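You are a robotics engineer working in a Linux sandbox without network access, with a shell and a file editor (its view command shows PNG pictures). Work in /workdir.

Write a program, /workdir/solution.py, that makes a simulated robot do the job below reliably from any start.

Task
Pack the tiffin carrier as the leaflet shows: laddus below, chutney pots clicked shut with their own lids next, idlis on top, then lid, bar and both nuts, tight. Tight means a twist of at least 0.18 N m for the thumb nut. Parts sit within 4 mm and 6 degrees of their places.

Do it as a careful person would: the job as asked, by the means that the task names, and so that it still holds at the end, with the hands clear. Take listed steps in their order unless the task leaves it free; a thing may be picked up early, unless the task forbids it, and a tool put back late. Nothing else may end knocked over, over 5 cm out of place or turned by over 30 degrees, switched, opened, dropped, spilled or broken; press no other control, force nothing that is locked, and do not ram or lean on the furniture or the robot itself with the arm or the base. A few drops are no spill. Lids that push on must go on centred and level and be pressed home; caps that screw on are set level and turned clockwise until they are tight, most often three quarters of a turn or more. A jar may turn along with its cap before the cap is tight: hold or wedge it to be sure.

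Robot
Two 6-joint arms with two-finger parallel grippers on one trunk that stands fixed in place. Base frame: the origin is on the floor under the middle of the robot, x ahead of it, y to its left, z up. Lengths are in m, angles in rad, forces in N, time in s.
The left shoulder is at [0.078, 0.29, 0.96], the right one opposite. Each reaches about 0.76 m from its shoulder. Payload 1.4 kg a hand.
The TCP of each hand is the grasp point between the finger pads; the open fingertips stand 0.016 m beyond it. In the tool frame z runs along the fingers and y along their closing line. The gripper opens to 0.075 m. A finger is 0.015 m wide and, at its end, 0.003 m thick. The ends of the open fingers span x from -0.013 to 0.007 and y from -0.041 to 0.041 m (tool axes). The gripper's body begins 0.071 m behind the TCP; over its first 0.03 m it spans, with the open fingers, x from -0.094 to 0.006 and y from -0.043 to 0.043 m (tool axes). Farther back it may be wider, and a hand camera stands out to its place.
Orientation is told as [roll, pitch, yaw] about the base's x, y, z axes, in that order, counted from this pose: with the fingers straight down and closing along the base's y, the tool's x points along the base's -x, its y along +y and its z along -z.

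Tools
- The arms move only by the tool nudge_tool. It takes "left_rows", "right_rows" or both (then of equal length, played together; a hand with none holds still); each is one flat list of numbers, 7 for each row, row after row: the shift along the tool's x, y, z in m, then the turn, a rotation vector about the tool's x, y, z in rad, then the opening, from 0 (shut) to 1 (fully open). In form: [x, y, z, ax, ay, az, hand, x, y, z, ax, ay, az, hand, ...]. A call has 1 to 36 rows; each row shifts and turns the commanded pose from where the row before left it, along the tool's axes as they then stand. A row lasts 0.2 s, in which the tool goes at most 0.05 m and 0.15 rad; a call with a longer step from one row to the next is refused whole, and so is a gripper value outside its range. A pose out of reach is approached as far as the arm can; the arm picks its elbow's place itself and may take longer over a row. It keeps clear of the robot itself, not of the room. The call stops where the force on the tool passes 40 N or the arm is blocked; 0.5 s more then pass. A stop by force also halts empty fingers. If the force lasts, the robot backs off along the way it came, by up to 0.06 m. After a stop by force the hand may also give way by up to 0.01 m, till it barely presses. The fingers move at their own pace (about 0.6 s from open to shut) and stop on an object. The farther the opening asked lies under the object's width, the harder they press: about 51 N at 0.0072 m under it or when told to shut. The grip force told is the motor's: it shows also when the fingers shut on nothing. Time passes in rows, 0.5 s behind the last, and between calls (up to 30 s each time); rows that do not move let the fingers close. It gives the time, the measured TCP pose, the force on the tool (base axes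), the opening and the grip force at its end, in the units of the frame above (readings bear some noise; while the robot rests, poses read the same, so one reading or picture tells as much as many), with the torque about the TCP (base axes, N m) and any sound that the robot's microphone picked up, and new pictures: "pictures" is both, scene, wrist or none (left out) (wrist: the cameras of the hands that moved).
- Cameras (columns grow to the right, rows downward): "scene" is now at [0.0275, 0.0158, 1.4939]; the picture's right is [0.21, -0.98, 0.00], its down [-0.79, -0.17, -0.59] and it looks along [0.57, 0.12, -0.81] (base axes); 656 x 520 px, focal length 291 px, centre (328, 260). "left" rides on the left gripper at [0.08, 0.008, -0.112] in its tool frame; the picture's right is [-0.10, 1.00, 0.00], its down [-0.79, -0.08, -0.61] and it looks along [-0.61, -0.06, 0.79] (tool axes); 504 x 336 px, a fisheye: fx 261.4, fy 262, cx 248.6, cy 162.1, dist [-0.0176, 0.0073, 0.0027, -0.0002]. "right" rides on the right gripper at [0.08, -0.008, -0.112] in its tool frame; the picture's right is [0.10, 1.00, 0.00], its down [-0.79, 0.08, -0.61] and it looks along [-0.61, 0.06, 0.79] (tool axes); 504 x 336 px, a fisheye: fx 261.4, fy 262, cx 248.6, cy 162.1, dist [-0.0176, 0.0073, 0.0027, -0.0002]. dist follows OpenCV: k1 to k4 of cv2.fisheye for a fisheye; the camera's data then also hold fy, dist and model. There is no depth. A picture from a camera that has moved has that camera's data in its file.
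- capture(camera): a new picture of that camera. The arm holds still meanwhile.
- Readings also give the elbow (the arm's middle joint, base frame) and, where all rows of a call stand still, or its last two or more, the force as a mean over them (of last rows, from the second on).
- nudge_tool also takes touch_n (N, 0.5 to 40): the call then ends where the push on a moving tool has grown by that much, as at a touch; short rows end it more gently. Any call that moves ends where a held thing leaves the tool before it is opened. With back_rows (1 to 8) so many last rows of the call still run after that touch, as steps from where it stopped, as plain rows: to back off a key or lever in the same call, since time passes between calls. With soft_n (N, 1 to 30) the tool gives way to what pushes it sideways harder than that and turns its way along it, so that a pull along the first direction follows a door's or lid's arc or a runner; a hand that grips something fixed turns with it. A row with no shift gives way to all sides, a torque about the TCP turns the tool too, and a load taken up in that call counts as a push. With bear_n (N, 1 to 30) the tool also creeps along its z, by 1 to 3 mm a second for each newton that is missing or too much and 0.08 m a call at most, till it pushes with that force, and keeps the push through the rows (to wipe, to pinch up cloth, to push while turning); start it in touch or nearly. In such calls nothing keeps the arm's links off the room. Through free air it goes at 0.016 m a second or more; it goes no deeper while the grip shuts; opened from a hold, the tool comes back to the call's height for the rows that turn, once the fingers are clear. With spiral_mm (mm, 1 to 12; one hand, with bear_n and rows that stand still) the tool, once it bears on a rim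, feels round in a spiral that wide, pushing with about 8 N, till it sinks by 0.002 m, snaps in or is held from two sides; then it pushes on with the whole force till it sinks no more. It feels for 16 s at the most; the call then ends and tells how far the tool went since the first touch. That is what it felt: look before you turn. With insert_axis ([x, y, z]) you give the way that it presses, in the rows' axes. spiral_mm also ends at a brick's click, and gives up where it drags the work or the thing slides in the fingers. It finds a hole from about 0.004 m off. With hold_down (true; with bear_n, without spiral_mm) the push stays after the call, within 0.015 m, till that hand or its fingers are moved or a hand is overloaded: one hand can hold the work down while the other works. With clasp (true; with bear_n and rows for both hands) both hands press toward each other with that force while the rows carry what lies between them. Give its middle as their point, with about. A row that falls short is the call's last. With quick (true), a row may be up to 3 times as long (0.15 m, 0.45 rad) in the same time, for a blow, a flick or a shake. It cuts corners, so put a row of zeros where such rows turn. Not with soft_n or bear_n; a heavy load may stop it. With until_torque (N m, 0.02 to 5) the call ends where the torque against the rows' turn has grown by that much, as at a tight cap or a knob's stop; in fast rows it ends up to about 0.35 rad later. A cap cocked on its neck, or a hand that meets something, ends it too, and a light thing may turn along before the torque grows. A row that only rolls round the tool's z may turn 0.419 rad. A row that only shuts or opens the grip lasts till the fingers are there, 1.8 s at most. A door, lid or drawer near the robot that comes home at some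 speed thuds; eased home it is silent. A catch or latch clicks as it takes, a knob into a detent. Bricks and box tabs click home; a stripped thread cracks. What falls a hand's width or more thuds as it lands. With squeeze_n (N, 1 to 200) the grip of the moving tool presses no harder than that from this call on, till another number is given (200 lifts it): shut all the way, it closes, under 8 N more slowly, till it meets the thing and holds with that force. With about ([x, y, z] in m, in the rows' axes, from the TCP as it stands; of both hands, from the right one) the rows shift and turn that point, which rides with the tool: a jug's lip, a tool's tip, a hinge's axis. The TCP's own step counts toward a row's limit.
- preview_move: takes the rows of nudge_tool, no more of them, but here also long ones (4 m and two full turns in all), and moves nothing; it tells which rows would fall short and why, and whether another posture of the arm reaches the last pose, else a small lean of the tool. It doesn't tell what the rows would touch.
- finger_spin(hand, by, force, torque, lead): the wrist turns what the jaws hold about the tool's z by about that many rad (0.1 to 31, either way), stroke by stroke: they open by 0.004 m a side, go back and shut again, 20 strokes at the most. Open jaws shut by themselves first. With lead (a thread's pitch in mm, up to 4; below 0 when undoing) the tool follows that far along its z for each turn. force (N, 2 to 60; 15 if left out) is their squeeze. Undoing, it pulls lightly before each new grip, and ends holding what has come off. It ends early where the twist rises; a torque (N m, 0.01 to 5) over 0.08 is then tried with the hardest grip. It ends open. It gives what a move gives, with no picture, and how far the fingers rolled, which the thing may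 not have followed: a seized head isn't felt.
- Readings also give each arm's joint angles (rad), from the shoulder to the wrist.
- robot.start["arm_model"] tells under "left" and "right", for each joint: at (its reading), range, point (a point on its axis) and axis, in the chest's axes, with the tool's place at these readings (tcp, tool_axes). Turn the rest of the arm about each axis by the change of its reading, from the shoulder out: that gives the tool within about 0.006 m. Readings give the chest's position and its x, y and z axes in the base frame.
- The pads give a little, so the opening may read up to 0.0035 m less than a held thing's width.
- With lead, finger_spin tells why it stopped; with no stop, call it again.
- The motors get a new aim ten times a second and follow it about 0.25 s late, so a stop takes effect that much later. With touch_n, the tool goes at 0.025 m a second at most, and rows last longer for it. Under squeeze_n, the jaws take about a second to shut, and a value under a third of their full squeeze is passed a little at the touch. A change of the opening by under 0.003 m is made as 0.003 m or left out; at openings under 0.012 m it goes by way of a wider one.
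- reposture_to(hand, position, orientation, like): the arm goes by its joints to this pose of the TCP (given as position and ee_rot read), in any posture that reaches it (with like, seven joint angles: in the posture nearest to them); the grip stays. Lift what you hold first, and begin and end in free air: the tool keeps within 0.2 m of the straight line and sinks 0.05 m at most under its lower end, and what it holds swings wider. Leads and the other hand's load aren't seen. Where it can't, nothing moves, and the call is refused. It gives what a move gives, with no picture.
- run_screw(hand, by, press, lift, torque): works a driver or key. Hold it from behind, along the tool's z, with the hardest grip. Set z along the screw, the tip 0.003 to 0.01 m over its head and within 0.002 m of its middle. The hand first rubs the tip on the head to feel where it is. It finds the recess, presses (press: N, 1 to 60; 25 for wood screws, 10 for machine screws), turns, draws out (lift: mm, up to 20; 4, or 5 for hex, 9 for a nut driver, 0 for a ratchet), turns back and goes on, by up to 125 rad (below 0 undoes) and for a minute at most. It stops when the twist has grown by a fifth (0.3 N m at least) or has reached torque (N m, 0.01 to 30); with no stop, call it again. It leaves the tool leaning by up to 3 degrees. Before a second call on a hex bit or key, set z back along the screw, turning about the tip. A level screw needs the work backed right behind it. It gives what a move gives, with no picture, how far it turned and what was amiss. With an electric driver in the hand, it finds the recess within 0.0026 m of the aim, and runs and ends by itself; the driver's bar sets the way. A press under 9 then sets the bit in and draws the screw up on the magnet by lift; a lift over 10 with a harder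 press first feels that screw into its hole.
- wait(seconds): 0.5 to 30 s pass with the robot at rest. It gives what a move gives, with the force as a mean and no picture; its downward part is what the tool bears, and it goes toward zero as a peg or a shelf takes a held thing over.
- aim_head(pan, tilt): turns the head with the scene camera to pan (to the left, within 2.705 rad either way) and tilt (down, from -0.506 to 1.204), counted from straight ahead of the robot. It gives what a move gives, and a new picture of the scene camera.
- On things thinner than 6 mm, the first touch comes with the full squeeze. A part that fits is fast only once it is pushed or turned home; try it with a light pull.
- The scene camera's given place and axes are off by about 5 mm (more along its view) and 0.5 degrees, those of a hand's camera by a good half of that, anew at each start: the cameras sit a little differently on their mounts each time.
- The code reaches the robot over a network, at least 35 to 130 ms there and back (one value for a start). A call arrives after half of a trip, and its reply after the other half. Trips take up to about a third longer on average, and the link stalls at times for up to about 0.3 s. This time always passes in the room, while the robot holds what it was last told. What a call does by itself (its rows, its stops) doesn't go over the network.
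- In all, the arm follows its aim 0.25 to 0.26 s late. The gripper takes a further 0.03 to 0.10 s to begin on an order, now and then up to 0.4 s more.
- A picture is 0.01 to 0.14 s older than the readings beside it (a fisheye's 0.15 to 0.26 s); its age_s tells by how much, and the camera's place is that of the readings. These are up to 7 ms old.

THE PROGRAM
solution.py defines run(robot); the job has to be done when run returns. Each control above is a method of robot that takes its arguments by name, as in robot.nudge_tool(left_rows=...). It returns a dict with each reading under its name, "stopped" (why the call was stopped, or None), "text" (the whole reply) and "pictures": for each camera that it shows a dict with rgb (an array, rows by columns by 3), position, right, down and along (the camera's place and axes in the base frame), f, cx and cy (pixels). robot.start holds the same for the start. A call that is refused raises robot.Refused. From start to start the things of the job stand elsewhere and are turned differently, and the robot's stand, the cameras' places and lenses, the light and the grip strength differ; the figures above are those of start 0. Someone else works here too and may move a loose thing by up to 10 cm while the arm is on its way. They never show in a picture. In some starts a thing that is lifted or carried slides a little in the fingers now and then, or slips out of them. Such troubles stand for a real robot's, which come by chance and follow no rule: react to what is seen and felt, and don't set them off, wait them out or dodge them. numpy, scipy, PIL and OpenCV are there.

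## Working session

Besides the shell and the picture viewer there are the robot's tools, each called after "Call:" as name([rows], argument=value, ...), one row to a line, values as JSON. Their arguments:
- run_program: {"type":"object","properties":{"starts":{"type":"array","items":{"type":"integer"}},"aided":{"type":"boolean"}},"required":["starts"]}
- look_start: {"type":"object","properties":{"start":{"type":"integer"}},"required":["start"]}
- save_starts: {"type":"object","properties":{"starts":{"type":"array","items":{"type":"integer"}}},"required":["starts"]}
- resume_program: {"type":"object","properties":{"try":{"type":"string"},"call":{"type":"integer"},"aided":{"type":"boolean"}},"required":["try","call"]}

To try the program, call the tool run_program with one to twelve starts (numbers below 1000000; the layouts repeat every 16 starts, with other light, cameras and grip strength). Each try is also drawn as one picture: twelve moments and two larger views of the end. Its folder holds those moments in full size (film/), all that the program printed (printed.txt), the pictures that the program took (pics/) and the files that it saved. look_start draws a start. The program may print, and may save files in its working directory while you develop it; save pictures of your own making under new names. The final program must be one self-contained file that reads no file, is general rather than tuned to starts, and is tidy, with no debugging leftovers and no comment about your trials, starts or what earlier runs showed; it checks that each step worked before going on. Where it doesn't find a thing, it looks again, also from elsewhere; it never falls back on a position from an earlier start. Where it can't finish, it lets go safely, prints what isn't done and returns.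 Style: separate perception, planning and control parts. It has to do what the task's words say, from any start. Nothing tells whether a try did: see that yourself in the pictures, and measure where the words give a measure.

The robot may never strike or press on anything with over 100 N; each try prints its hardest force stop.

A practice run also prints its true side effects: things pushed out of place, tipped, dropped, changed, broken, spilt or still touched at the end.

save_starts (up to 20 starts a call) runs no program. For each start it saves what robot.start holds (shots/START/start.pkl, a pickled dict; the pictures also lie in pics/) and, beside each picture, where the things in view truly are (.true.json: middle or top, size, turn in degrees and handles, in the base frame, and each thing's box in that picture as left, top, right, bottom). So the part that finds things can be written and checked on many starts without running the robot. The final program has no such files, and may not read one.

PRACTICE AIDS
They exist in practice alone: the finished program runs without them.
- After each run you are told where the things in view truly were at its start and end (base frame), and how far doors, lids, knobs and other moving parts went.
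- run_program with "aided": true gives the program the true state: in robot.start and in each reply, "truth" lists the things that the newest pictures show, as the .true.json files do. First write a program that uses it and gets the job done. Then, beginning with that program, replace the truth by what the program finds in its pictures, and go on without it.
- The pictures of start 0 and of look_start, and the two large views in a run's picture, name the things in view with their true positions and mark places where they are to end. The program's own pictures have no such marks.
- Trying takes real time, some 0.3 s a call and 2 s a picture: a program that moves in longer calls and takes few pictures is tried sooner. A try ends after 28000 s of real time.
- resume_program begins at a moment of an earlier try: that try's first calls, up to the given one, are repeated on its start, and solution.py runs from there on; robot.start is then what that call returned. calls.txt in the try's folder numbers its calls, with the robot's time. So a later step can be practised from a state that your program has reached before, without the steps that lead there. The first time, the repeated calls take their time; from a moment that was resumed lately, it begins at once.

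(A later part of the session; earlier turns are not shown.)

```bash
cd /workdir && cat src/g_control.py src/h_job.py
```

```text
# =====================================================================================
# Control. The joints are soft and stick: long moves lead each joint by its friction,
# and the last millimetre is made with short pulses.
# =====================================================================================

STIFFNESS = np.array([80.0, 80.0, 80.0, 10.0, 10.0, 10.0])
LAG = np.array([0.0, 0.0, 0.0, 0.08, 0.08, 0.08])
ROW_TIME, MOST_ROWS, ROW_DIGITS = 0.2, 36, 4
JOINT_SETS = grid(*[[0, 1]] * 6)[1:]


class Friction:
    """Learns for each joint how far its aim must lead it: a bias, and a band to either side."""

    def __init__(self, kin):
        self.kin = kin
        self.state = np.zeros((6, 2))
        self.doubt = np.tile(np.eye(2) * 0.005 ** 2, (6, 1, 1))
        self.stick = np.zeros((6, 3))       # what a pulse needs on top of that, by its direction

    def band(self, q):
        torques = np.abs(self.kin.weight_torques(q))
        return np.array([0.008, 0.005, 0.010, 0.019, 0.019, 0.015]) + torques * [0, 0.0022, 0.001, 0.004, 0.004, 0]

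    def lead(self, q, side):
        return self.state[:, 0] + side * (self.band(q) + self.state[:, 1])

    def pulse(self, q, step):
        side = np.sign(step)
        return self.lead(q, 1.1 * side) + side * self.stick[np.arange(6), side.astype(int)] + step / 0.9

    def learn_move(self, q, side, lead, travel):
        self.doubt += np.diag([(0.0003 + 0.002 * travel) ** 2, (0.0002 + 0.0015 * travel) ** 2])
        self.stick *= np.exp(-20 * travel)
        H = np.stack([np.ones(6), side], 1)
        spread = np.einsum("jab,jb->ja", self.doubt, H)
        gain = spread / ((spread * H).sum(1) + 0.002 ** 2)[:, None] * np.abs(side)[:, None]
        self.state += gain * np.clip(lead - self.lead(q, side), -0.008, 0.008)[:, None]
        self.doubt -= gain[:, :, None] * spread[:, None, :]

    def learn_pulse(self, step, moved):
        side = np.sign(step)
        short = side * (step - moved)
        short = np.where(side * moved < 0.4 * np.abs(step), np.maximum(short, 0.0025), short)
        index = np.arange(6), side.astype(int)
        self.stick[index] = np.clip(self.stick[index] + 0.55 * np.abs(side) * np.clip(short, -0.006, 0.006), -0.012, 0.014)


class Tolerance:
    """How exactly a point that rides with the hand is to be placed."""

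    def __init__(self, across, height, lean, yaw, down=-EZ):
        self.limits = np.array([across, across, height, lean, lean, yaw])
        self.weights = np.diag(1 / self.limits)
        self.weights[:2, 2] = down[:2] / across

    def along(self, down):
        """The same, for a point that will go on down at a slant."""
        return Tolerance(*self.limits[[0, 2, 3, 5]], down)

    def error(self, at, goal, point):
        shift = apply(goal, point) - apply(at, point)
        return self.weights @ np.r_[shift, turn_vector(goal[:3, :3] @ at[:3, :3].T)]


class Hand:
    def __init__(self, robot, world, planner, name):
        self.robot, self.world, self.planner, self.name = robot, world, planner, name
        self.arm = world.arms[name]
        self.friction = Friction(self.arm.kin)
        self.aim = self.arm.q       # joint angles of the commanded pose
        self.rounding = np.eye(4)   # by which the commanded pose differs from that of the aim
        self.in_step = False        # whether aim is known to be what the robot was told
        self.opening = MAX_OPENING  # as commanded
        self.squeeze = FULL_SQUEEZE
        self.reply = robot.start
        self.clicked = False        # whether a lid has been heard to snap shut
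        self.way_out = None         # height to which the hand must rise before it goes anywhere else

    @property
    def at(self):
        return self.arm.tool()

    @property
    def width(self):
        return self.arm.opening

    @property
    def held(self):
        return next((thing for thing in self.world.things if thing.holder == self.name), None)

    # ---- calls ----

    def take_readings(self, reply, way=()):
        self.reply = reply
        self.clicked |= "snap" in reply["text"]
        for name, arm in self.world.arms.items():
            arm.read(reply, way if name == self.name else ())

    def synchronise(self):
        """Makes the commanded pose a known one: where the hand is."""
        T = self.arm.kin.tool(self.arm.q)
        c = [float(v) for v in hand_coordinates(T)]
        self.aim, self.rounding = self.arm.q, np.eye(4)
        try:
            self.take_readings(self.robot.reposture_to(hand=self.name, position=c[:3], orientation=c[3:],
                                                       like=[float(v) for v in np.insert(self.arm.q, 2, 0.0)]))
            self.in_step = True
        except self.robot.Refused:
            self.in_step = False

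    def send(self, aims, way=(), **options):
        """Plays joint aims, one a row. Raises a Setback if the robot stops short."""
        limits, rows, last, rounding = self.arm.kin.limits, [], self.aim, self.rounding
        for aim in np.clip(aims, limits[:, 0] + 0.003, limits[:, 1] - 0.003):
            distance, angle = gap(*self.arm.kin.tool(np.array([last, aim])))
            count = int(max(distance / 0.046, angle / 0.138)) + 1
            between = np.linspace(last, aim, count + 1)
            T = self.arm.kin.tool(between)
            for before, after, passed in zip(T, T[1:], between[1:]):
                row = np.round(move_of(inverse(before @ rounding) @ after), ROW_DIGITS)
                rounding = inverse(after) @ before @ rounding @ small_move(row)
                rows.append((row, passed, rounding))
            last = aim
        batches = np.array_split(np.arange(len(rows)), (len(rows) - 1) // MOST_ROWS + 1)
        for batch in batches:
            flat = [float(v) for i in batch for v in (*rows[i][0], self.opening / MAX_OPENING)]
            try:
                reply = self.robot.nudge_tool(**{self.name + "_rows": flat}, **options)
            except self.robot.Refused as refusal:
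                raise Setback(f"the {self.name} hand's move was refused: {refusal}")
            stopped = reply["stopped"] or ("commanded pose is now" in reply["text"] and "it fell short")
            self.take_readings(reply, way if batch is batches[-1] and not stopped else ())
            self.aim, self.rounding = rows[batch[-1]][1:]
            if stopped:
                self.aim, self.in_step = self.arm.q, False
                raise Stopped(f"the {self.name} hand was stopped: {stopped}")
            if self.has_lost_load():
                raise Setback(f"the {self.held} slipped out of the {self.name} hand")

    # ---- moves ----

    def exert(self, q, force, point):
        """Lead of the joints with which a point of the hand pushes with a force."""
        T, P, A = self.arm.kin.chain(q)
        lever = (T[..., :3, :3] @ point + T[..., :3, 3])[..., None, :] - P
        return (np.cross(lever, force) * A).sum(-1) / STIFFNESS

    def bearing_load(self, q):
        """Lead of the joints that carries what the hand holds."""
        thing = self.held
        return self.exert(q, thing.part.weight * EZ, thing.pose[:3, 3]) if thing else 0 * q

    def relaxed(self, q):
        """The aim at which no joint strains against its friction."""
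        return q + self.friction.lead(q, 0) + self.bearing_load(q)

    def joint_way(self, poses):
        """The readings that take the real hand through poses."""
        arm, way, flank = self.arm, [self.arm.q], self.arm.side
        for T in poses:
            flank = arm.side_after(flank, arm.solve(T, flank) - way[-1])
            way.append(arm.solve(T, flank))
            if arm.kin.slack(way[-1]) < -0.07:
                raise Setback(f"the {self.name} hand cannot reach that far")
        return np.array(way)

    def follow(self, poses, free=True):
        """Takes the real hand through poses, one a row; free says that it touches nothing."""
        self.follow_joints(self.joint_way(poses), free)

    def aims_along(self, way):
        """A smoothed way, the side toward which each joint moves on it, and the aims that lead along it."""
        way = np.vstack([way, way[-1], way[-1]])
        way[1:-1] = (way[:-2] + 2 * way[1:-1] + way[2:]) / 4
        steps, sides = np.diff(way, axis=0), [np.zeros(6)]
        for before, step in zip([steps[0], *steps], steps):
            turning = (before * sides[-1] > 0.003) & (step * sides[-1] < 0)
            sides.append(np.clip(sides[-1] + np.where(turning, 0, step / 0.0015), -1, 1))
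        way, sides = way[1:], np.array(sides[1:])
        return way, sides, way + self.friction.lead(way, sides) + self.bearing_load(way) + LAG * steps / ROW_TIME

    def follow_joints(self, way, free=True):
        before, (way, sides, aims) = self.arm.q, self.aims_along(way)
        steps = np.diff(way, axis=0, prepend=[before])
        self.send(np.vstack([aims, aims[-1], self.relaxed(way[-1])]), way[:-4])
        steady = (np.abs(sides[-7:].sum(0)) == len(sides[-7:])) & (np.abs(steps[-8:].sum(0)) > 0.006) & free
        self.friction.learn_move(self.arm.q, sides[-1] * steady, aims[-1] - self.bearing_load(way[-1]) - self.arm.q,
                                 min(np.linalg.norm(way[-1] - before), 1.0))

    def go(self, goal, pace=0.028):
        """Goes to a pose by a clear way."""
        if not self.in_step:
            self.synchronise()
        opening = max(self.width, self.opening)
        way = self.planner.route(self.name, self.arm.within_reach(goal), opening)
        self.follow(self.planner.timed(self.name, way, opening, pace))

    def straight(self, goal, pace=0.012, free=True):
        way = np.array([hand_coordinates(self.at), hand_coordinates(self.arm.within_reach(goal))])
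        self.follow(self.planner.timed(self.name, way, self.width, pace), free)

    def swing(self, point):
        """How a point of the hand moves with the shoulder's pitch."""
        T, P, A = self.arm.kin.chain(self.arm.q)
        return np.cross(A[1], apply(T, point) - P[1])

    def dip(self, depth, point):
        """Lowers a point of the hand by the shoulder alone, so that the other joints stay where they are."""
        steps = np.linspace(0, -depth / self.swing(point)[2], int(abs(depth) / 0.002) + 2)
        self.follow_joints(self.arm.q + steps[:, None] * np.eye(6)[1], False)

    def dip_through(self, goal, before, beyond, tolerance, point):
        """Takes exact aim a little above a pose, and dips through it."""
        down = -self.swing(point) / self.swing(point)[2]
        self.settle(shifted(goal, -before * down), tolerance.along(down), point)
        self.dip((apply(self.at, point) - apply(goal, point))[2] + beyond, point)

    def spin(self, angle, point, push=0.0, **options):
        """Turns the hand about the upright through one of its points, pushing down; it stays strained."""
        start, steps = self.at, np.r_[0.3, np.ones(int(abs(angle) / 0.125)), 0.5, 0.2]
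        poses = [turned_about(start, apply(start, point), EZ * angle * t) for t in np.cumsum(steps) / steps.sum()]
        way, _, aims = self.aims_along(self.joint_way(poses))
        self.send(aims + self.exert(way, -EZ * push, point), way[:-3], **options)

    def twist(self, point):
        """Clockwise torque of the motors about the upright through a point of the hand, their friction included."""
        lever = -self.at[:3, :3] @ point
        return self.reply[self.name + "_torque"][2] + np.cross(lever, self.reply[self.name + "_ft_force"])[2]

    def wind(self, point, step, count):
        """Turns clockwise about the upright through a point in small steps, and yields the twist after each."""
        start = self.at
        way = self.joint_way([turned_about(start, apply(start, point), -EZ * step * (i + 1)) for i in range(count)])
        for q in way[1:]:
            self.send([q + self.friction.lead(q, np.clip((q - way[0]) / 0.004, -1, 1))] * 2)
            yield self.twist(point)

    def relax(self):
        if not self.in_step:
            self.synchronise()
        self.send([self.relaxed(self.arm.q)])

    def pulse(self, step):
        """Moves joints by a few mrad; those whose step is zero stay put."""
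        before = self.arm.q
        aim = before + self.friction.pulse(before, step) + self.bearing_load(before)
        self.send([aim, aim, self.relaxed(before + step)])
        self.friction.learn_pulse(step, self.arm.q - before)

    def best_step(self, error, tolerance, point):
        """The pulse that leaves the least error, seeing that each joint that moves adds scatter."""
        arm = self.arm
        T, P, A = arm.kin.chain(arm.q)
        J = tolerance.weights @ np.vstack([np.cross(A, apply(T, point) - P).T, A.T])
        weights = (J ** 2).sum(0)
        Js = J * JOINT_SETS[:, None, :]
        steps = np.linalg.solve(Js.transpose(0, 2, 1) @ Js + np.diag(0.02 * weights), (error @ Js)[..., None])[..., 0]
        costs = (((error - steps @ J.T) ** 2).sum(1) + (weights * (0.0007 ** 2 * JOINT_SETS + (0.25 * steps) ** 2)).sum(1))
        step = np.clip(steps[costs.argmin()], -0.015, 0.015)
        return step + (arm.side_after(arm.side, np.sign(step)) - arm.side) * arm.errors[ArmModel.PLAY]

    def settle(self, goal, tolerance, point=np.zeros(3), tries=12):
        """Corrects the pose till a point of the hand is within the tolerance."""
        goal, stick, stuck = self.arm.within_reach(goal), self.friction.stick.copy(), 0
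        while True:
            error = tolerance.error(self.at, goal, point)
            if max(np.hypot(*error[:2]), *np.abs(error[2:])) < 1:
                return True
            if stuck == 2:
                self.friction.stick = stick
            if stuck == 2 or tries == 0:
                return False
            self.pulse(self.best_step(error, tolerance, point))
            left, tries = np.linalg.norm(tolerance.error(self.at, goal, point)), tries - 1
            stuck = stuck + 1 if left > max(0.8 * np.linalg.norm(error), 3) else 0

    def set_grip(self, opening, squeeze=FULL_SQUEEZE):
        if not self.in_step:
            self.synchronise()
        self.opening = float(np.clip(opening, 0.0, MAX_OPENING))
        options = {} if squeeze == self.squeeze else {"squeeze_n": squeeze}
        self.squeeze = squeeze
        self.send([self.aim] * 2, **options)

    def look(self, tries=1):
        picture = self.world.develop(self.name, self.robot.capture(camera=self.name)["pictures"][self.name])
        self.world.observe(picture, tries)
        return picture

    # ---- holding ----

    def bringing(self, T):
        """The pose of the hand that brings what it holds to T."""
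        return T @ inverse(self.held.pose)

    def has_lost_load(self):
        return bool(self.held) and self.width < 0.4 * self.held.part.width

    def grips(self, part):
        return max(part.width - 0.006, 0.4 * part.width) < self.width < part.width + 0.004

    def shut_on(self, thing, hold):
        """Shuts the fingers, which draws the thing to their middle."""
        self.set_grip(0.0, thing.part.squeeze)
        if not self.grips(thing.part):
            raise Setback(f"the {self.name} hand did not get hold of the {thing}")
        thing.home = thing.home if thing.packed else thing.pose
        thing.packed = isinstance(thing.part, Frame)
        self.world.hand_over(thing, self.name)
        thing.pose = shifted(thing.pose, -EY * (thing.pose @ hold)[1, 3])
        self.world.loosen([thing], np.array([0.0004, 0.001, 0.0004, 0.03, 0.015, 0.03]), self.at)

    def let_go(self):
        """Opens the fingers; where they are hemmed in, a little higher up, so that they do not wedge."""
        thing = self.held
        opening = max(self.width, thing.part.width) + thing.part.release
        self.world.hand_over(thing, None)
        self.relax()
        for _ in range(4):
            self.set_grip(opening, self.squeeze)
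            if self.width > opening - 0.0007:
                return
            self.set_grip(min(self.width - 0.001, opening - 0.003), self.squeeze)
            self.rise(0.004)

    def rise(self, height):
        self.straight(shifted(self.at, EZ * height))

    def come_out(self):
        """Rises from where the hand has reached into."""
        if not self.in_step:
            self.synchronise()
        if self.way_out is not None:
            if self.opening == 0 and self.width > 0.003 and not self.held:
                self.relax()
                self.set_grip(self.width + 0.012, self.squeeze)
            self.rise(max(self.way_out - self.at[2, 3], 0.003))
            self.way_out = None

    def press(self, force, point):
        """Pushes down with a point of the hand and eases off again."""
        q = self.arm.q
        leads = np.array([self.exert(q, -EZ * force * share, point) for share in (0.15, 0.3, 0.5, 0.7, 0.85, 1, 1, 1, 0.6, 0.3, 0)])
        self.send(self.relaxed(q) + leads)
# =====================================================================================
# The job.
# =====================================================================================

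PARKED = {"left": (0.14, 0.48, 0.99, 0.0, 0.0, 0.9), "right": (0.21, -0.30, 1.0, 0.0, 0.0, 0.0)}
PARTS = {"left": [(Tin(), 3), (Lid(), 1)],
         "right": [(Laddu(), 4), (Idli(), 4), (Cap("red"), 1), (Cap("green"), 1), (Pot("red"), 1), (Pot("green"), 1),
                   (Bar(), 1), (Nut(), 2)]}


class Surveyor:
    def __init__(self, robot):
        self.robot = robot
        self.world = World(robot.start)
        self.planner = Planner(self.world)
        self.hands = {name: Hand(robot, self.world, self.planner, name) for name in HANDS}
        self.trays, self.frame, self.seat_votes = {}, None, {}

    # ---- looking round ----

    def park(self, hand):
        hand.go(hand_pose(PARKED[hand.name]))

    def overview(self, pan=0.1, tilt=0.98):
        reply = self.robot.aim_head(pan=pan, tilt=tilt)
        self.hands["left"].take_readings(reply)
        picture = self.world.develop("scene", reply["pictures"]["scene"])
        self.world.observe(picture, 3)
        return picture

    def find_layout(self):
        world = self.world
        for hand in self.hands.values():
            self.park(hand)
        for pan, tilt in ((0.1, 0.98), (0.35, 0.9), (-0.2, 0.9), (0.1, 1.15)):
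            picture = self.overview(pan, tilt)
            for T in world.find_trays(picture):
                if all(gap(T, tray.pose)[0] > 0.2 for tray in world.all(Tray)):
                    world.track(picture, world.add(Tray(), T, on_level(0.01, 0.04)), 3)
            if len(world.all(Tray)) == 2:
                self.trays = dict(zip(HANDS, sorted(world.all(Tray), key=lambda tray: -tray.pose[1, 3])))
                middle = np.mean([tray.pose[:3, 3] for tray in self.trays.values()], 0)
                for T in world.find(picture, Frame(), middle, 0.24, TABLE_Z):
                    if world.ground(T[:3, 3]) == TABLE_Z:
                        self.frame = world.add(Frame(), T, on_level(0.005, 0.1))
                        self.frame.packed = True
                        world.track(picture, self.frame)
                        self.planner.unknown_top = TABLE_Z + TRAY_FLOOR + HANDLE_Z + HANDLE_R
                        return
        raise Setback("the trays and the frame were not found")

    def stock(self, side):
        return [thing for thing in self.world.things if any(thing.part is part for part, _ in PARTS[side])]

    def missing(self, side, credit=0):
        counts = [(part, count - sum(t.part is part and t.credit >= credit for t in self.world.things))
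                  for part, count in PARTS[side]]
        return [(part, count) for part, count in counts if count > 0]

    def take_stock(self, picture, side):
        world = self.world
        for thing in self.stock(side):
            if thing.credit <= 0 or thing.sight == "missed" and thing.credit < 3:
                world.remove(thing)
        for part, count in self.missing(side):
            for T in world.find(picture, part, self.trays[side].pose[:3, 3], 0.2):
                if count > 0 and world.is_vacant(part, T):
                    world.track(picture, world.add(part, T, first_spread(part)))
                    count -= 1
        for tin in world.all(Tin):
            if tin.sight == "seen":
                self.seat_votes[tin] = self.seat_votes.get(tin, 0.0) + world.seat_evidence(picture, tin)

    def tour(self, hand, point, distances, count, tries=2):
        """Yields pictures of a point from several sides."""
        for view in self.planner.viewpoints(hand.name, point, distances, count, hand.opening):
            if hand.arm.slack(view) > 0.03:
                try:
                    hand.go(view)
                except Setback:
                    continue
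                yield hand.look(tries)

    def calibrate(self, side):
        """Fixes an arm's errors by the edges of its tray, till several views in a row agree."""
        hand, tray = self.hands[side], self.trays[side]
        before = self.world.state()
        for _ in range(3):
            agreed = 0
            for count in (1, 4):
                for _ in self.tour(hand, tray.pose[:3, 3] - 0.08 * EX, (0.29, 0.38), count, 3):
                    agreed += 1 if tray.sight == "seen" and tray.share > 0.65 else -1
            if agreed >= 3:
                return
            self.world.restore(before)
        raise Setback(f"the {side} hand's camera does not show its tray where it should")

    def survey(self, side):
        """Looks at a tray from many sides: this finds its parts and calibrates the arm further."""
        hand, tray = self.hands[side], self.trays[side]
        self.calibrate(side)
        for offset, count in ((0.01, 4), (0.08, 2), (-0.03, 3), (0.1, 3), (0.03, 4)):
            for picture in self.tour(hand, tray.pose[:3, 3] + offset * EX, (0.22, 0.33), count):
                self.take_stock(picture, side)
            if not self.missing(side, credit=2):
                break
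        if self.missing(side, credit=1):
            raise Setback("not found: " + ", ".join(part.name for part, _ in self.missing(side, credit=1)))
        list(self.tour(hand, self.frame.pose[:3, 3] + 0.04 * EZ, (0.26, 0.38), 2, 3))
        self.park(hand)
```

```bash
cd /workdir && cat src/i_steps.py src/j_pack.py
```

```text
# =====================================================================================
# Handling: picking things up, fitting them, and making good what goes wrong.
# =====================================================================================

ROUGH = Tolerance(0.002, 0.005, 0.03, 0.04)
FAIR = Tolerance(0.0009, 0.0012, 0.025, 0.02)
LOOSE = Tolerance(0.001, 0.0012, 0.04, 0.1)
CLOSE = Tolerance(0.0007, 0.0015, 0.025, 0.008)
CENTRED = Tolerance(0.0005, 0.0015, 0.025, 0.1)
SLIDE = np.array([0.0006, 0.0001, 0.0006, 0.008, 0.015, 0.008])     # of a thing in the fingers, between two looks
SEARCH = [(0.0, 0.0), (0.0, 0.0), *(0.002 * heading(np.arange(4) * np.pi / 2)[:, :2]),
          *(0.0035 * heading((np.arange(4) + 0.5) * np.pi / 2)[:, :2])]


class Handler(Surveyor):
    def __init__(self, robot):
        super().__init__(robot)
        self.busy = self.hands["right"]     # the hand that is at work
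        self.goal = None                    # of what it carries

    def use(self, name):
        """The hand for the next step; the other one makes way."""
        if self.busy.name != name:
            self.busy.come_out()
            self.park(self.busy)
            self.world.loosen(self.world.group(self.frame), on_level(0.002, 0.01))
        self.busy = self.hands[name]
        return self.busy

    # ---- keeping track ----

    def look(self, hand, tries=1):
        """Takes a picture; what is not where it should be is looked for near there."""
        world, load = self.world, hand.held
        if load and load.part.period:
            world.loosen([load], SLIDE, hand.at)
        picture = hand.look(tries)
        if load and load.share < 0.65:
            world.regain(picture, load, 5 * SLIDE, hand.at)
        for thing in world.things:
            if thing.sight == "missed" and not (thing.packed or thing.holder or isinstance(thing.part, Tray)):
                world.refind(picture, thing)
        return picture

    def locate(self, hand, thing):
        """Looks round for a thing, first from where it would show best if it had stayed put."""
        views = self.planner.poses_facing(hand.name, thing.pose[:3, 3], (0.17, 0.27), hand.opening)
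        view = self.planner.clearest(hand.name, views[:30], [thing], hand.opening)
        if view is not None:
            hand.go(view)
            self.look(hand, 3)
            if thing.sight == "seen":
                return
        places = [(thing.pose[:3, 3], 4)] + [(other.pose[:3, 3], 3) for other in (self.trays[hand.name], self.frame)]
        for place, count in places:
            for picture in self.tour(hand, place + 0.02 * EZ, (0.22, 0.36), count):
                if thing.sight == "seen" or self.world.refind(picture, thing, 0.2, place):
                    return
        raise Missing(thing)

    def confirm(self, hand, thing, place):
        """Makes sure that a thing still stands at this place."""
        self.look(hand)
        distance, angle = gap(place, thing.pose)
        if thing.sight == "missed":
            raise Missing(thing)
        if distance > 0.008 or thing.part.period and angle > 0.12:
            raise Setback(f"the {thing} has been moved")

    def carrier(self):
        return [thing for thing in self.world.things if thing.packed and not thing.covered]

    def hover(self, hand, place, seen=False):
        """Goes to a pose over the carrier, which place() works out, and makes sure that the carrier is there."""
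        hand.come_out()
        hand.go(place(), 0.02 if hand.held else 0.028)
        self.look(hand, 2)
        wide = [thing for thing in self.carrier() if thing.part.radius > 0.05]
        if not (seen or any(thing.sight == "seen" for thing in wide)):
            self.locate(hand, max(wide, key=lambda thing: thing.pose[2, 3]))
            hand.go(place(), 0.02)
            self.look(hand, 2)
        hand.way_out = hand.at[2, 3]

    # ---- picking up and putting down ----

    def pick(self, hand, thing, hold, lift):
        place = thing.pose
        hand.come_out()
        hand.opening = thing.opening
        hand.go(shifted(place @ hold, EZ * (lift if thing.packed and not thing.part.period else HOVER)))
        self.confirm(hand, thing, place)
        hand.way_out = hand.at[2, 3]
        hand.straight(shifted(thing.pose @ hold, EZ * 0.001))
        hand.settle(thing.pose @ hold, FAIR, tries=6)
        self.confirm(hand, thing, place)
        if thing.packed:
            hand.way_out = hand.at[2, 3] + lift
        hand.shut_on(thing, hold)
        hand.come_out()
        self.look(hand, 2)

    def fetch(self, hand, things, goals):
        """Picks up one of these things, unless the hand has one; gives it and its goal."""
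        if not hand.held:
            self.pick(hand, *self.planner.best_hold(hand.name, things, goals)[1:], goals[0].lift)
        self.goal = self.planner.best_goal(hand.name, hand.held, goals)
        return hand.held, self.goal

    def approach(self, hand, goal):
        """Carries a thing to above its goal; with a wide one, by way of a pose from which the carrier shows."""
        def place():
            return hand.bringing(goal.above(goal.lift))

        seen = False
        if hand.held.part.radius > 0.05:
            shifts = [r * heading(a) + z * EZ for r, z in ((0.05, 0.005), (0.08, 0.01)) for a in np.arange(12) * np.pi / 6]
            view = self.planner.clearest(hand.name, np.array([shifted(place(), by) for by in shifts]), self.carrier(), hand.width)
            if view is not None:
                hand.go(view, 0.02)
                self.look(hand, 2)
                seen = any(thing.sight == "seen" for thing in self.carrier())
        self.hover(hand, place, seen)
        hand.settle(place(), ROUGH, hand.held.pose[:3, 3], 4)

    def height(self, thing, goal, points=np.zeros((1, 3))):
        """How high the highest of these points of a thing stands over its place at the goal."""
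        return (apply(inverse(goal.pose) @ self.world.where(thing), points) - points)[..., 2].max()

    def enter(self, hand, goal, mouth, holes):
        """Brings the holes of a held part over the rods' tips, which it meets this high over its goal."""
        thing = hand.held
        point, tolerance = apply(thing.pose, holes.mean(0)), CLOSE if thing.part.period else CENTRED
        for x, y in SEARCH:
            aim = goal.moved(pose(p=[x, y, 0]))
            hand.straight(hand.bringing(aim.above(mouth + 0.004)))
            self.look(hand)
            hand.dip_through(hand.bringing(aim.above(mouth)), 0.0035, 0.0085, tolerance, point)
            self.look(hand)
            if self.height(thing, goal, holes) < mouth - 0.004:
                return
            hand.dip(-0.012, point)
        raise Setback(f"the {thing} does not go onto the rods")

    def lower(self, hand, goal, tolerance, overshoot):
        """Takes a held thing straight down to its goal."""
        thing = hand.held
        hand.straight(hand.bringing(goal.above(0.007)), free=False)
        self.look(hand)
        hand.settle(hand.bringing(goal.above(0.006)), tolerance, thing.pose[:3, 3], 8)
        hand.straight(hand.bringing(goal.above(-overshoot)), 0.004, free=False)

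    def leave(self, hand, goal, spread, drop=0.004):
        """Lets go of a thing that is no higher than this over its goal, and looks where it has come to rest."""
        thing = hand.held
        if self.height(thing, goal) > drop:
            raise Setback(f"the {thing} does not go all the way down")
        hand.let_go()
        self.world.put(thing, goal.pose, spread, goal.base)
        self.world.loosen(self.world.group(self.frame), on_level(0.0005, 0.004))
        hand.come_out()
        picture = self.look(hand, 2)
        if thing.sight != "seen":
            self.world.regain(picture, thing, 2.5 * spread)
        if thing.sight != "seen":
            self.locate(hand, thing)

    def approve(self, thing, goal):
        """Counts a thing as packed for good, if it sits at its goal."""
        off = move_of(inverse(goal.pose) @ thing.pose)
        if np.hypot(*off[:2]) > thing.part.play or abs(off[2]) > 0.75 * thing.part.play or np.hypot(*off[3:5]) > 0.08:
            raise Setback(f"the {thing} does not sit right")
        thing.done = True

    def set_down(self, hand, goal):
        """Sets what the hand holds on the table or a tray."""
        thing = hand.held
        hand.go(hand.bringing(goal.above(goal.lift)), 0.016)
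        self.look(hand, 2)
        hand.way_out = hand.at[2, 3] + 0.02
        self.lower(hand, goal, ROUGH, 0.002)
        hand.let_go()
        self.world.set_down(thing)
        hand.come_out()
        self.locate(hand, thing)

    def put_back(self, hand):
        self.goal = None
        self.set_down(hand, self.planner.best_goal(hand.name, hand.held, [Goal(None, hand.held.home, HOVER)]))

    # ---- setbacks ----

    def recover(self, setback, let_go):
        """Gets the hands into the open, finds again what has gone missing, and puts a load back if told to."""
        hand, goal, missing = self.busy, self.goal, getattr(setback, "thing", None)
        if hand.has_lost_load():
            missing = hand.held
            if goal and goal.base and np.hypot(*(self.world.where(missing) - goal.pose)[:2, 3]) < 0.015:
                self.world.put(missing, goal.pose, np.array([0.003, 0.003, 0.003, 0.03, 0.03, 0.0]), goal.base)
            else:
                self.world.set_down(missing)
        for each in self.hands.values():
            each.come_out()
        if missing and not missing.holder:
            self.locate(hand, missing)
        elif hand.held and let_go:
            self.put_back(hand)

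    def persist(self, step, *arguments, tries=7):
        """Does a step, and tries it again after setbacks; every other time with a fresh hold."""
        setback = None
        for attempt in range(tries):
            try:
                if setback:
                    self.recover(setback, attempt % 2 == 0)
                return step(*arguments)
            except Setback as latest:
                print(latest)
                setback = latest
        raise setback

    def withdraw(self):
        """Puts back what a hand still holds, and parks both hands."""
        self.recover(None, True)
        for hand in (self.busy, self.hands[other_hand(self.busy.name)]):
            self.park(hand)


# =====================================================================================
# The steps of the leaflet.
# =====================================================================================

SNUG_TWIST, TIGHT_TWIST = 0.12, 0.30
WIND_STEP = 0.025
NUT_OPENING = Nut.width + Nut.release
GRIPPING = Tolerance(0.0012, 0.002, 0.04, 0.15)


class Packer(Handler):
    def __init__(self, robot):
        super().__init__(robot)
        self.stack = []         # what has been threaded on the rods
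        self.nuts = {}          # by the side of their rod

    def to_do(self, kind, colour=None):
        """The things of a kind that are yet to be packed; one that lies amiss in the carrier comes first."""
        things = [thing for thing in self.world.all(kind) if not thing.done and colour in (None, thing.part.colour)]
        return [thing for thing in things if thing.packed] or things

    def sort_tins(self):
        self.planner.unknown_top = TABLE_Z
        tins = sorted(self.world.all(Tin), key=lambda tin: -self.seat_votes.get(tin, 0.0))
        for tin in tins:
            tin.part = PotTin() if tin is tins[0] else DividedTin()

    def table_edge(self, y):
        """How far ahead the table begins."""
        world, picture = self.world, self.overview()
        first_tray = min(tray.pose[0, 3] for tray in self.trays.values()) - TRAY_HALF_X
        places, wood, free = world.top_view(picture, "wood", np.array([first_tray - 0.04, y, TABLE_Z]), 0.09)
        wooden = wood.sum(1) > 0.8 * free.sum(1) + 10
        return places[wooden.argmax(), 0, 0] + 0.01 if wooden.any() else first_tray

    def work_spot(self):
        """Where both arms reach over the frame."""
        y = max(apply(self.trays["right"].pose, [-0.13, TRAY_HALF_Y, 0])[1] + 0.085, -0.06)
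        spot = np.array([max(self.table_edge(y) + 0.07, 0.27), y, TABLE_Z])
        return flat_pose(*spot, bearing(spot - self.world.arms["right"].kin.shoulder) - np.pi / 2)

    def place_frame(self):
        frame, world, goal = self.frame, self.world, Goal(None, self.work_spot(), 0.03)
        for _ in range(4):
            distance, angle = min((gap(frame.pose @ T, goal.pose) for T in frame.part.turns()), key=lambda g: g[1])
            if distance < 0.015 and angle < 0.15 and not frame.holder:
                return
            hand = self.use(frame.holder or max(HANDS, key=lambda name: self.planner.best_hold(name, [frame], [goal])[0]))
            self.set_down(hand, self.fetch(hand, [frame], [goal])[1])
        raise Setback("the frame does not stay where it is put")

    def thread(self, name, kind):
        """Puts a tin, the lid or the bar on the rods, down onto what is there."""
        hand, things = self.use(name), self.to_do(kind)
        part = things[0].part
        z = PLATE_H + TIN_STEP * min(len(self.stack), 3) + (LID_EAR_Z if kind is Bar else 0.0)
        mouth, holes = ROD_TOP - part.hole - z, grid([-ROD_X, ROD_X], [0], [part.hole])
        thing, goal = self.fetch(hand, things, [Goal(self.frame, pose(p=EZ * z), mouth + 0.014)])
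        self.approach(hand, goal)
        self.enter(hand, goal, mouth, holes)
        self.lower(hand, goal, FAIR, 0.003)
        for covered in self.carrier():
            covered.covered = not covered.part.period
        self.leave(hand, goal, np.array([0.001, 0.001, 0.0015, 0.015, 0.015, 0.012]))
        self.approve(thing, goal)
        self.stack.append(thing)

    def add_food(self, kind):
        """Puts a laddu or an idli into the free quarter of the top tin that is hardest to reach."""
        hand, tin, things = self.use("right"), self.stack[-1], self.to_do(kind)
        part = things[0].part
        taken = [apply(inverse(tin.pose), thing.pose[:3, 3]) for thing in self.world.all(kind) if thing.done]
        places = [place for place in FOOD_RING * heading((np.arange(4) + 0.5) * np.pi / 2)
                  if not any((np.sign(place[:2]) == np.sign(other[:2])).all() for other in taken)]
        quarters = [[Goal(tin, pose(p=place + EZ * (TIN_FLOOR + drop)), TIN_H + 0.004, 0.5 * drop)
                     for drop in part.drops] for place in places]
        goals = min(quarters, key=lambda goals: self.planner.goal_ease(hand.name, part, goals[1], part.holds(), things).max())
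        thing, goal = self.fetch(hand, things, goals)
        self.approach(hand, goal)
        self.lower(hand, goal, LOOSE, 0.0)
        hand.settle(hand.bringing(goal.pose), LOOSE, thing.pose[:3, 3], 3)
        drop = goal.offset[2, 3] - TIN_FLOOR
        rest = goal.moved(pose(p=-EZ * drop))
        self.leave(hand, rest, np.array([0.0015, 0.0015, 0.001, 0.0, 0.0, 0.0]), drop + 0.003)
        self.approve(thing, rest)

    def add_pot(self, colour):
        hand, tin = self.use("right"), self.stack[-1]
        side = np.sign(tin.pose[1, 0]) * (1 if colour == "green" else -1)
        goals = [Goal(tin, pose(p=[side * SEAT_X, 0, TIN_FLOOR]), TIN_H + 0.008)]
        pot, goal = self.fetch(hand, self.to_do(Pot, colour), goals)
        self.approach(hand, goal)
        self.lower(hand, goal, FAIR, 0.002)
        self.leave(hand, goal, np.array([0.001, 0.001, 0.001, 0.01, 0.01, 0.0]), 0.002)
        self.approve(pot, goal)

    def close_pot(self, colour):
        """Sets a pot's own lid on it, and presses it till it clicks."""
        hand, (cap,) = self.use("right"), self.to_do(Cap, colour)
        pot = next(pot for pot in self.world.all(Pot) if pot.part.colour == colour)
        if not (hand.clicked and cap.packed):
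            hand.clicked = False
            self.set_cap(hand, cap, pot)
            self.click(hand, cap, pot)
        if not hand.clicked:
            raise Setback(f"the {cap} did not click")
        cap.done = True

    def set_cap(self, hand, cap, pot):
        _, goal = self.fetch(hand, [cap], [Goal(pot, pose(p=EZ * (POT_H - CAP_SKIRT)), 0.045)])
        if pot.covered:
            pot.covered = False
            self.world.loosen([pot], on_level(0.0015, 0.0))
        self.approach(hand, goal)
        hand.straight(hand.bringing(goal.above(CAP_SKIRT + 0.004)))
        self.look(hand)
        hand.dip_through(hand.bringing(goal.above(CAP_SKIRT)), 0.0025, 0.0025, CENTRED, cap.pose[:3, 3])
        pot.covered = True
        self.leave(hand, goal, np.array([0.001, 0.001, 0.002, 0.03, 0.03, 0.0]), CAP_SKIRT + 0.003)

    def click(self, hand, cap, pot):
        """Presses on the middle of a pot's lid with the shut fingers, harder each time."""
        if lean_of(cap.pose) > 0.12:
            raise Setback(f"the {cap} lies askew")
        push = inverse(cap.pose) @ self.planner.best_push(hand.name, apply(cap.pose, EZ * CAP_H), [pot, cap])
        hand.opening = 0.0
        self.hover(hand, lambda: shifted(cap.pose @ push, 0.025 * EZ))
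        hand.straight(shifted(cap.pose @ push, 0.004 * EZ))
        hand.settle(shifted(cap.pose @ push, 0.003 * EZ), LOOSE, FINGERTIP[0], 5)
        hand.straight(shifted(cap.pose @ push, -0.002 * EZ), 0.004, free=False)
        for force in (12, 20, 26, 32, 36):
            if not hand.clicked:
                hand.press(force, FINGERTIP[0])
        hand.come_out()
        self.world.loosen([cap], np.array([0.0005, 0.0005, 0.002, 0.02, 0.02, 0.0]))
        self.look(hand, 2)

    # ---- the nuts ----

    def add_nut(self, side):
        """Sets a nut on a rod, where it slides down to the thread."""
        hand = self.use("right")
        rod = Goal(self.frame, pose(p=[side * ROD_X, 0, ROD_TOP - NUT_SLIDE]), NUT_SLIDE + 0.016)
        nut, goal = self.fetch(hand, self.to_do(Nut), [rod])
        self.approach(hand, goal)
        self.enter(hand, goal, NUT_SLIDE, np.zeros((1, 3)))
        self.nuts[side] = nut
        hand.let_go()
        self.world.put(nut, goal.pose, np.array([0.001, 0.001, 0.001, 0.01, 0.01, 0.0]), self.frame)
        nut.done = True

    def nut_gap(self, nut):
        """How far a nut has yet to go down its rod."""
        return nut.pose[2, 3] - (self.frame.pose[2, 3] + ROD_TOP - NUT_SLIDE - NUT_TRAVEL)

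    def reach_round(self, hand, nut, hold):
        """Brings the open fingers round a nut; gives the point of the hand that lies on its axis."""
        point = inverse(hold)[:3, 3]
        hand.relax()
        hand.set_grip(NUT_OPENING, hand.squeeze)
        if np.linalg.norm(apply(hand.at, point) - nut.pose[:3, 3]) < 0.012:
            hand.spin(hand_coordinates(nut.pose @ hold)[5] - hand_coordinates(hand.at)[5], point)
            hand.relax()
        else:
            self.hover(hand, lambda: shifted(nut.pose @ hold, EZ * HOVER))
        distance, angle = gap(hand.at, nut.pose @ hold)
        if distance > 0.003 or angle > 0.07:
            hand.straight(nut.pose @ hold)
        self.world.loosen(self.world.group(self.frame), on_level(0.001, 0.01))
        self.look(hand)
        hand.settle(nut.pose @ hold, GRIPPING, point, 3)
        return point

    def pinch_nut(self, hand, nut, squeeze):
        hand.set_grip(0.0, squeeze)
        if not hand.grips(nut.part):
            raise Missing(nut)

    def run_down(self, side, spare):
        """Turns a nut, stroke by stroke, till it bears on the bar or is only a spare distance short of it."""
        if side not in self.nuts or not self.nuts[side].done:
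            self.add_nut(side)
        hand, nut, stops, turned = self.use("right"), self.nuts[side], 0, 0.0
        while self.nut_gap(nut) > spare:
            if turned > 10 * 2 * np.pi:
                raise Setback("the nut does not go down its rod")
            hold, angle = self.planner.stroke(hand.name, nut, NUT_OPENING, np.pi)
            point = self.reach_round(hand, nut, hold)
            self.pinch_nut(hand, nut, LIGHT_SQUEEZE)
            turned += max(angle, 1.5)
            try:
                hand.spin(-angle, point, 3.0, until_torque=SNUG_TWIST)
            except Stopped:
                stops += 1
                if self.nut_gap(nut) < 0.0015 * stops:
                    return
            else:
                nut.pose, stops = shifted(nut.pose, -EZ * PITCH * angle / (2 * np.pi)), 0
            self.world.loosen([nut], np.array([0, 0, 0.0002, 0, 0, 0]))

    def tighten(self, name):
        """One hand turns the nut on its side till the twist, beyond that of the empty hand, is well over
        what is asked. The other hand holds the other nut, so that the carrier does not turn along."""
        nuts = dict(zip(HANDS, sorted(self.nuts.values(), key=lambda nut: -nut.pose[1, 3])))
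        hand, nut = self.hands[name], nuts[name]
        helper, handle = self.hands[other_hand(name)], nuts[other_hand(name)]
        if helper.way_out is None:
            self.use(helper.name)
        self.reach_round(helper, handle, self.planner.steadying_hold(helper.name, handle, NUT_OPENING, nut.pose[:3, 3]))
        self.pinch_nut(helper, handle, FULL_SQUEEZE)
        self.busy = hand
        for _ in range(10):
            hold, angle = self.planner.stroke(name, nut, NUT_OPENING, 1.4)
            point = self.reach_round(hand, nut, hold)
            idle = max(list(hand.wind(point, WIND_STEP, 4))[1:])
            hand.relax()
            self.pinch_nut(hand, nut, FULL_SQUEEZE)
            for twist in hand.wind(point, WIND_STEP, int(angle / WIND_STEP) - 4):
                print("twist %.2f %.2f" % (twist, idle), "%.3f" % hand_coordinates(hand.at)[5])
                if twist - idle > TIGHT_TWIST:
                    hand.relax()
                    hand.set_grip(NUT_OPENING)
                    return
        raise Setback("the nut does not get tight")

    def steps(self):
        """What is to be done, in the order of the leaflet: a name, a method and its arguments."""
        colours = ("green", "red")
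        return ([("finding the trays and the frame", self.find_layout)]
                + [(f"finding the parts on the {side}", self.survey, side) for side in ("right", "left")]
                + [("telling the tins apart", self.sort_tins), ("setting the frame ready", self.place_frame),
                   ("the bottom tin", self.thread, "left", DividedTin)]
                + [(f"laddu {count}", self.add_food, Laddu) for count in range(1, 5)]
                + [("the pot tin", self.thread, "left", PotTin)]
                + [(f"the {colour} pot", self.add_pot, colour) for colour in colours]
                + [(f"the {colour} pot's lid", self.close_pot, colour) for colour in colours]
                + [("the top tin", self.thread, "left", DividedTin)]
                + [(f"idli {count}", self.add_food, Idli) for count in range(1, 5)]
                + [("the lid", self.thread, "left", Lid), ("the bar", self.thread, "right", Bar)]
                + [("putting on a nut", self.run_down, side, 0.001) for side in (1, -1)]
                + [("running a nut down", self.run_down, side, -0.002) for side in (-1, 1)]
                + [(f"tightening the {name} nut", self.tighten, name) for name in ("right", "left", "right")])


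def run(robot):
    packer = Packer(robot)
    steps = packer.steps()
    try:
        while steps:
            packer.persist(*steps[0][1:])
            steps.pop(0)
        print("the tiffin carrier is packed")
    except Setback:
        print("not done: " + ", ".join(name for name, *_ in steps))
    finally:
        try:
            packer.persist(packer.withdraw, tries=3)
        except Setback:
            print("the hands could not be parked")
```

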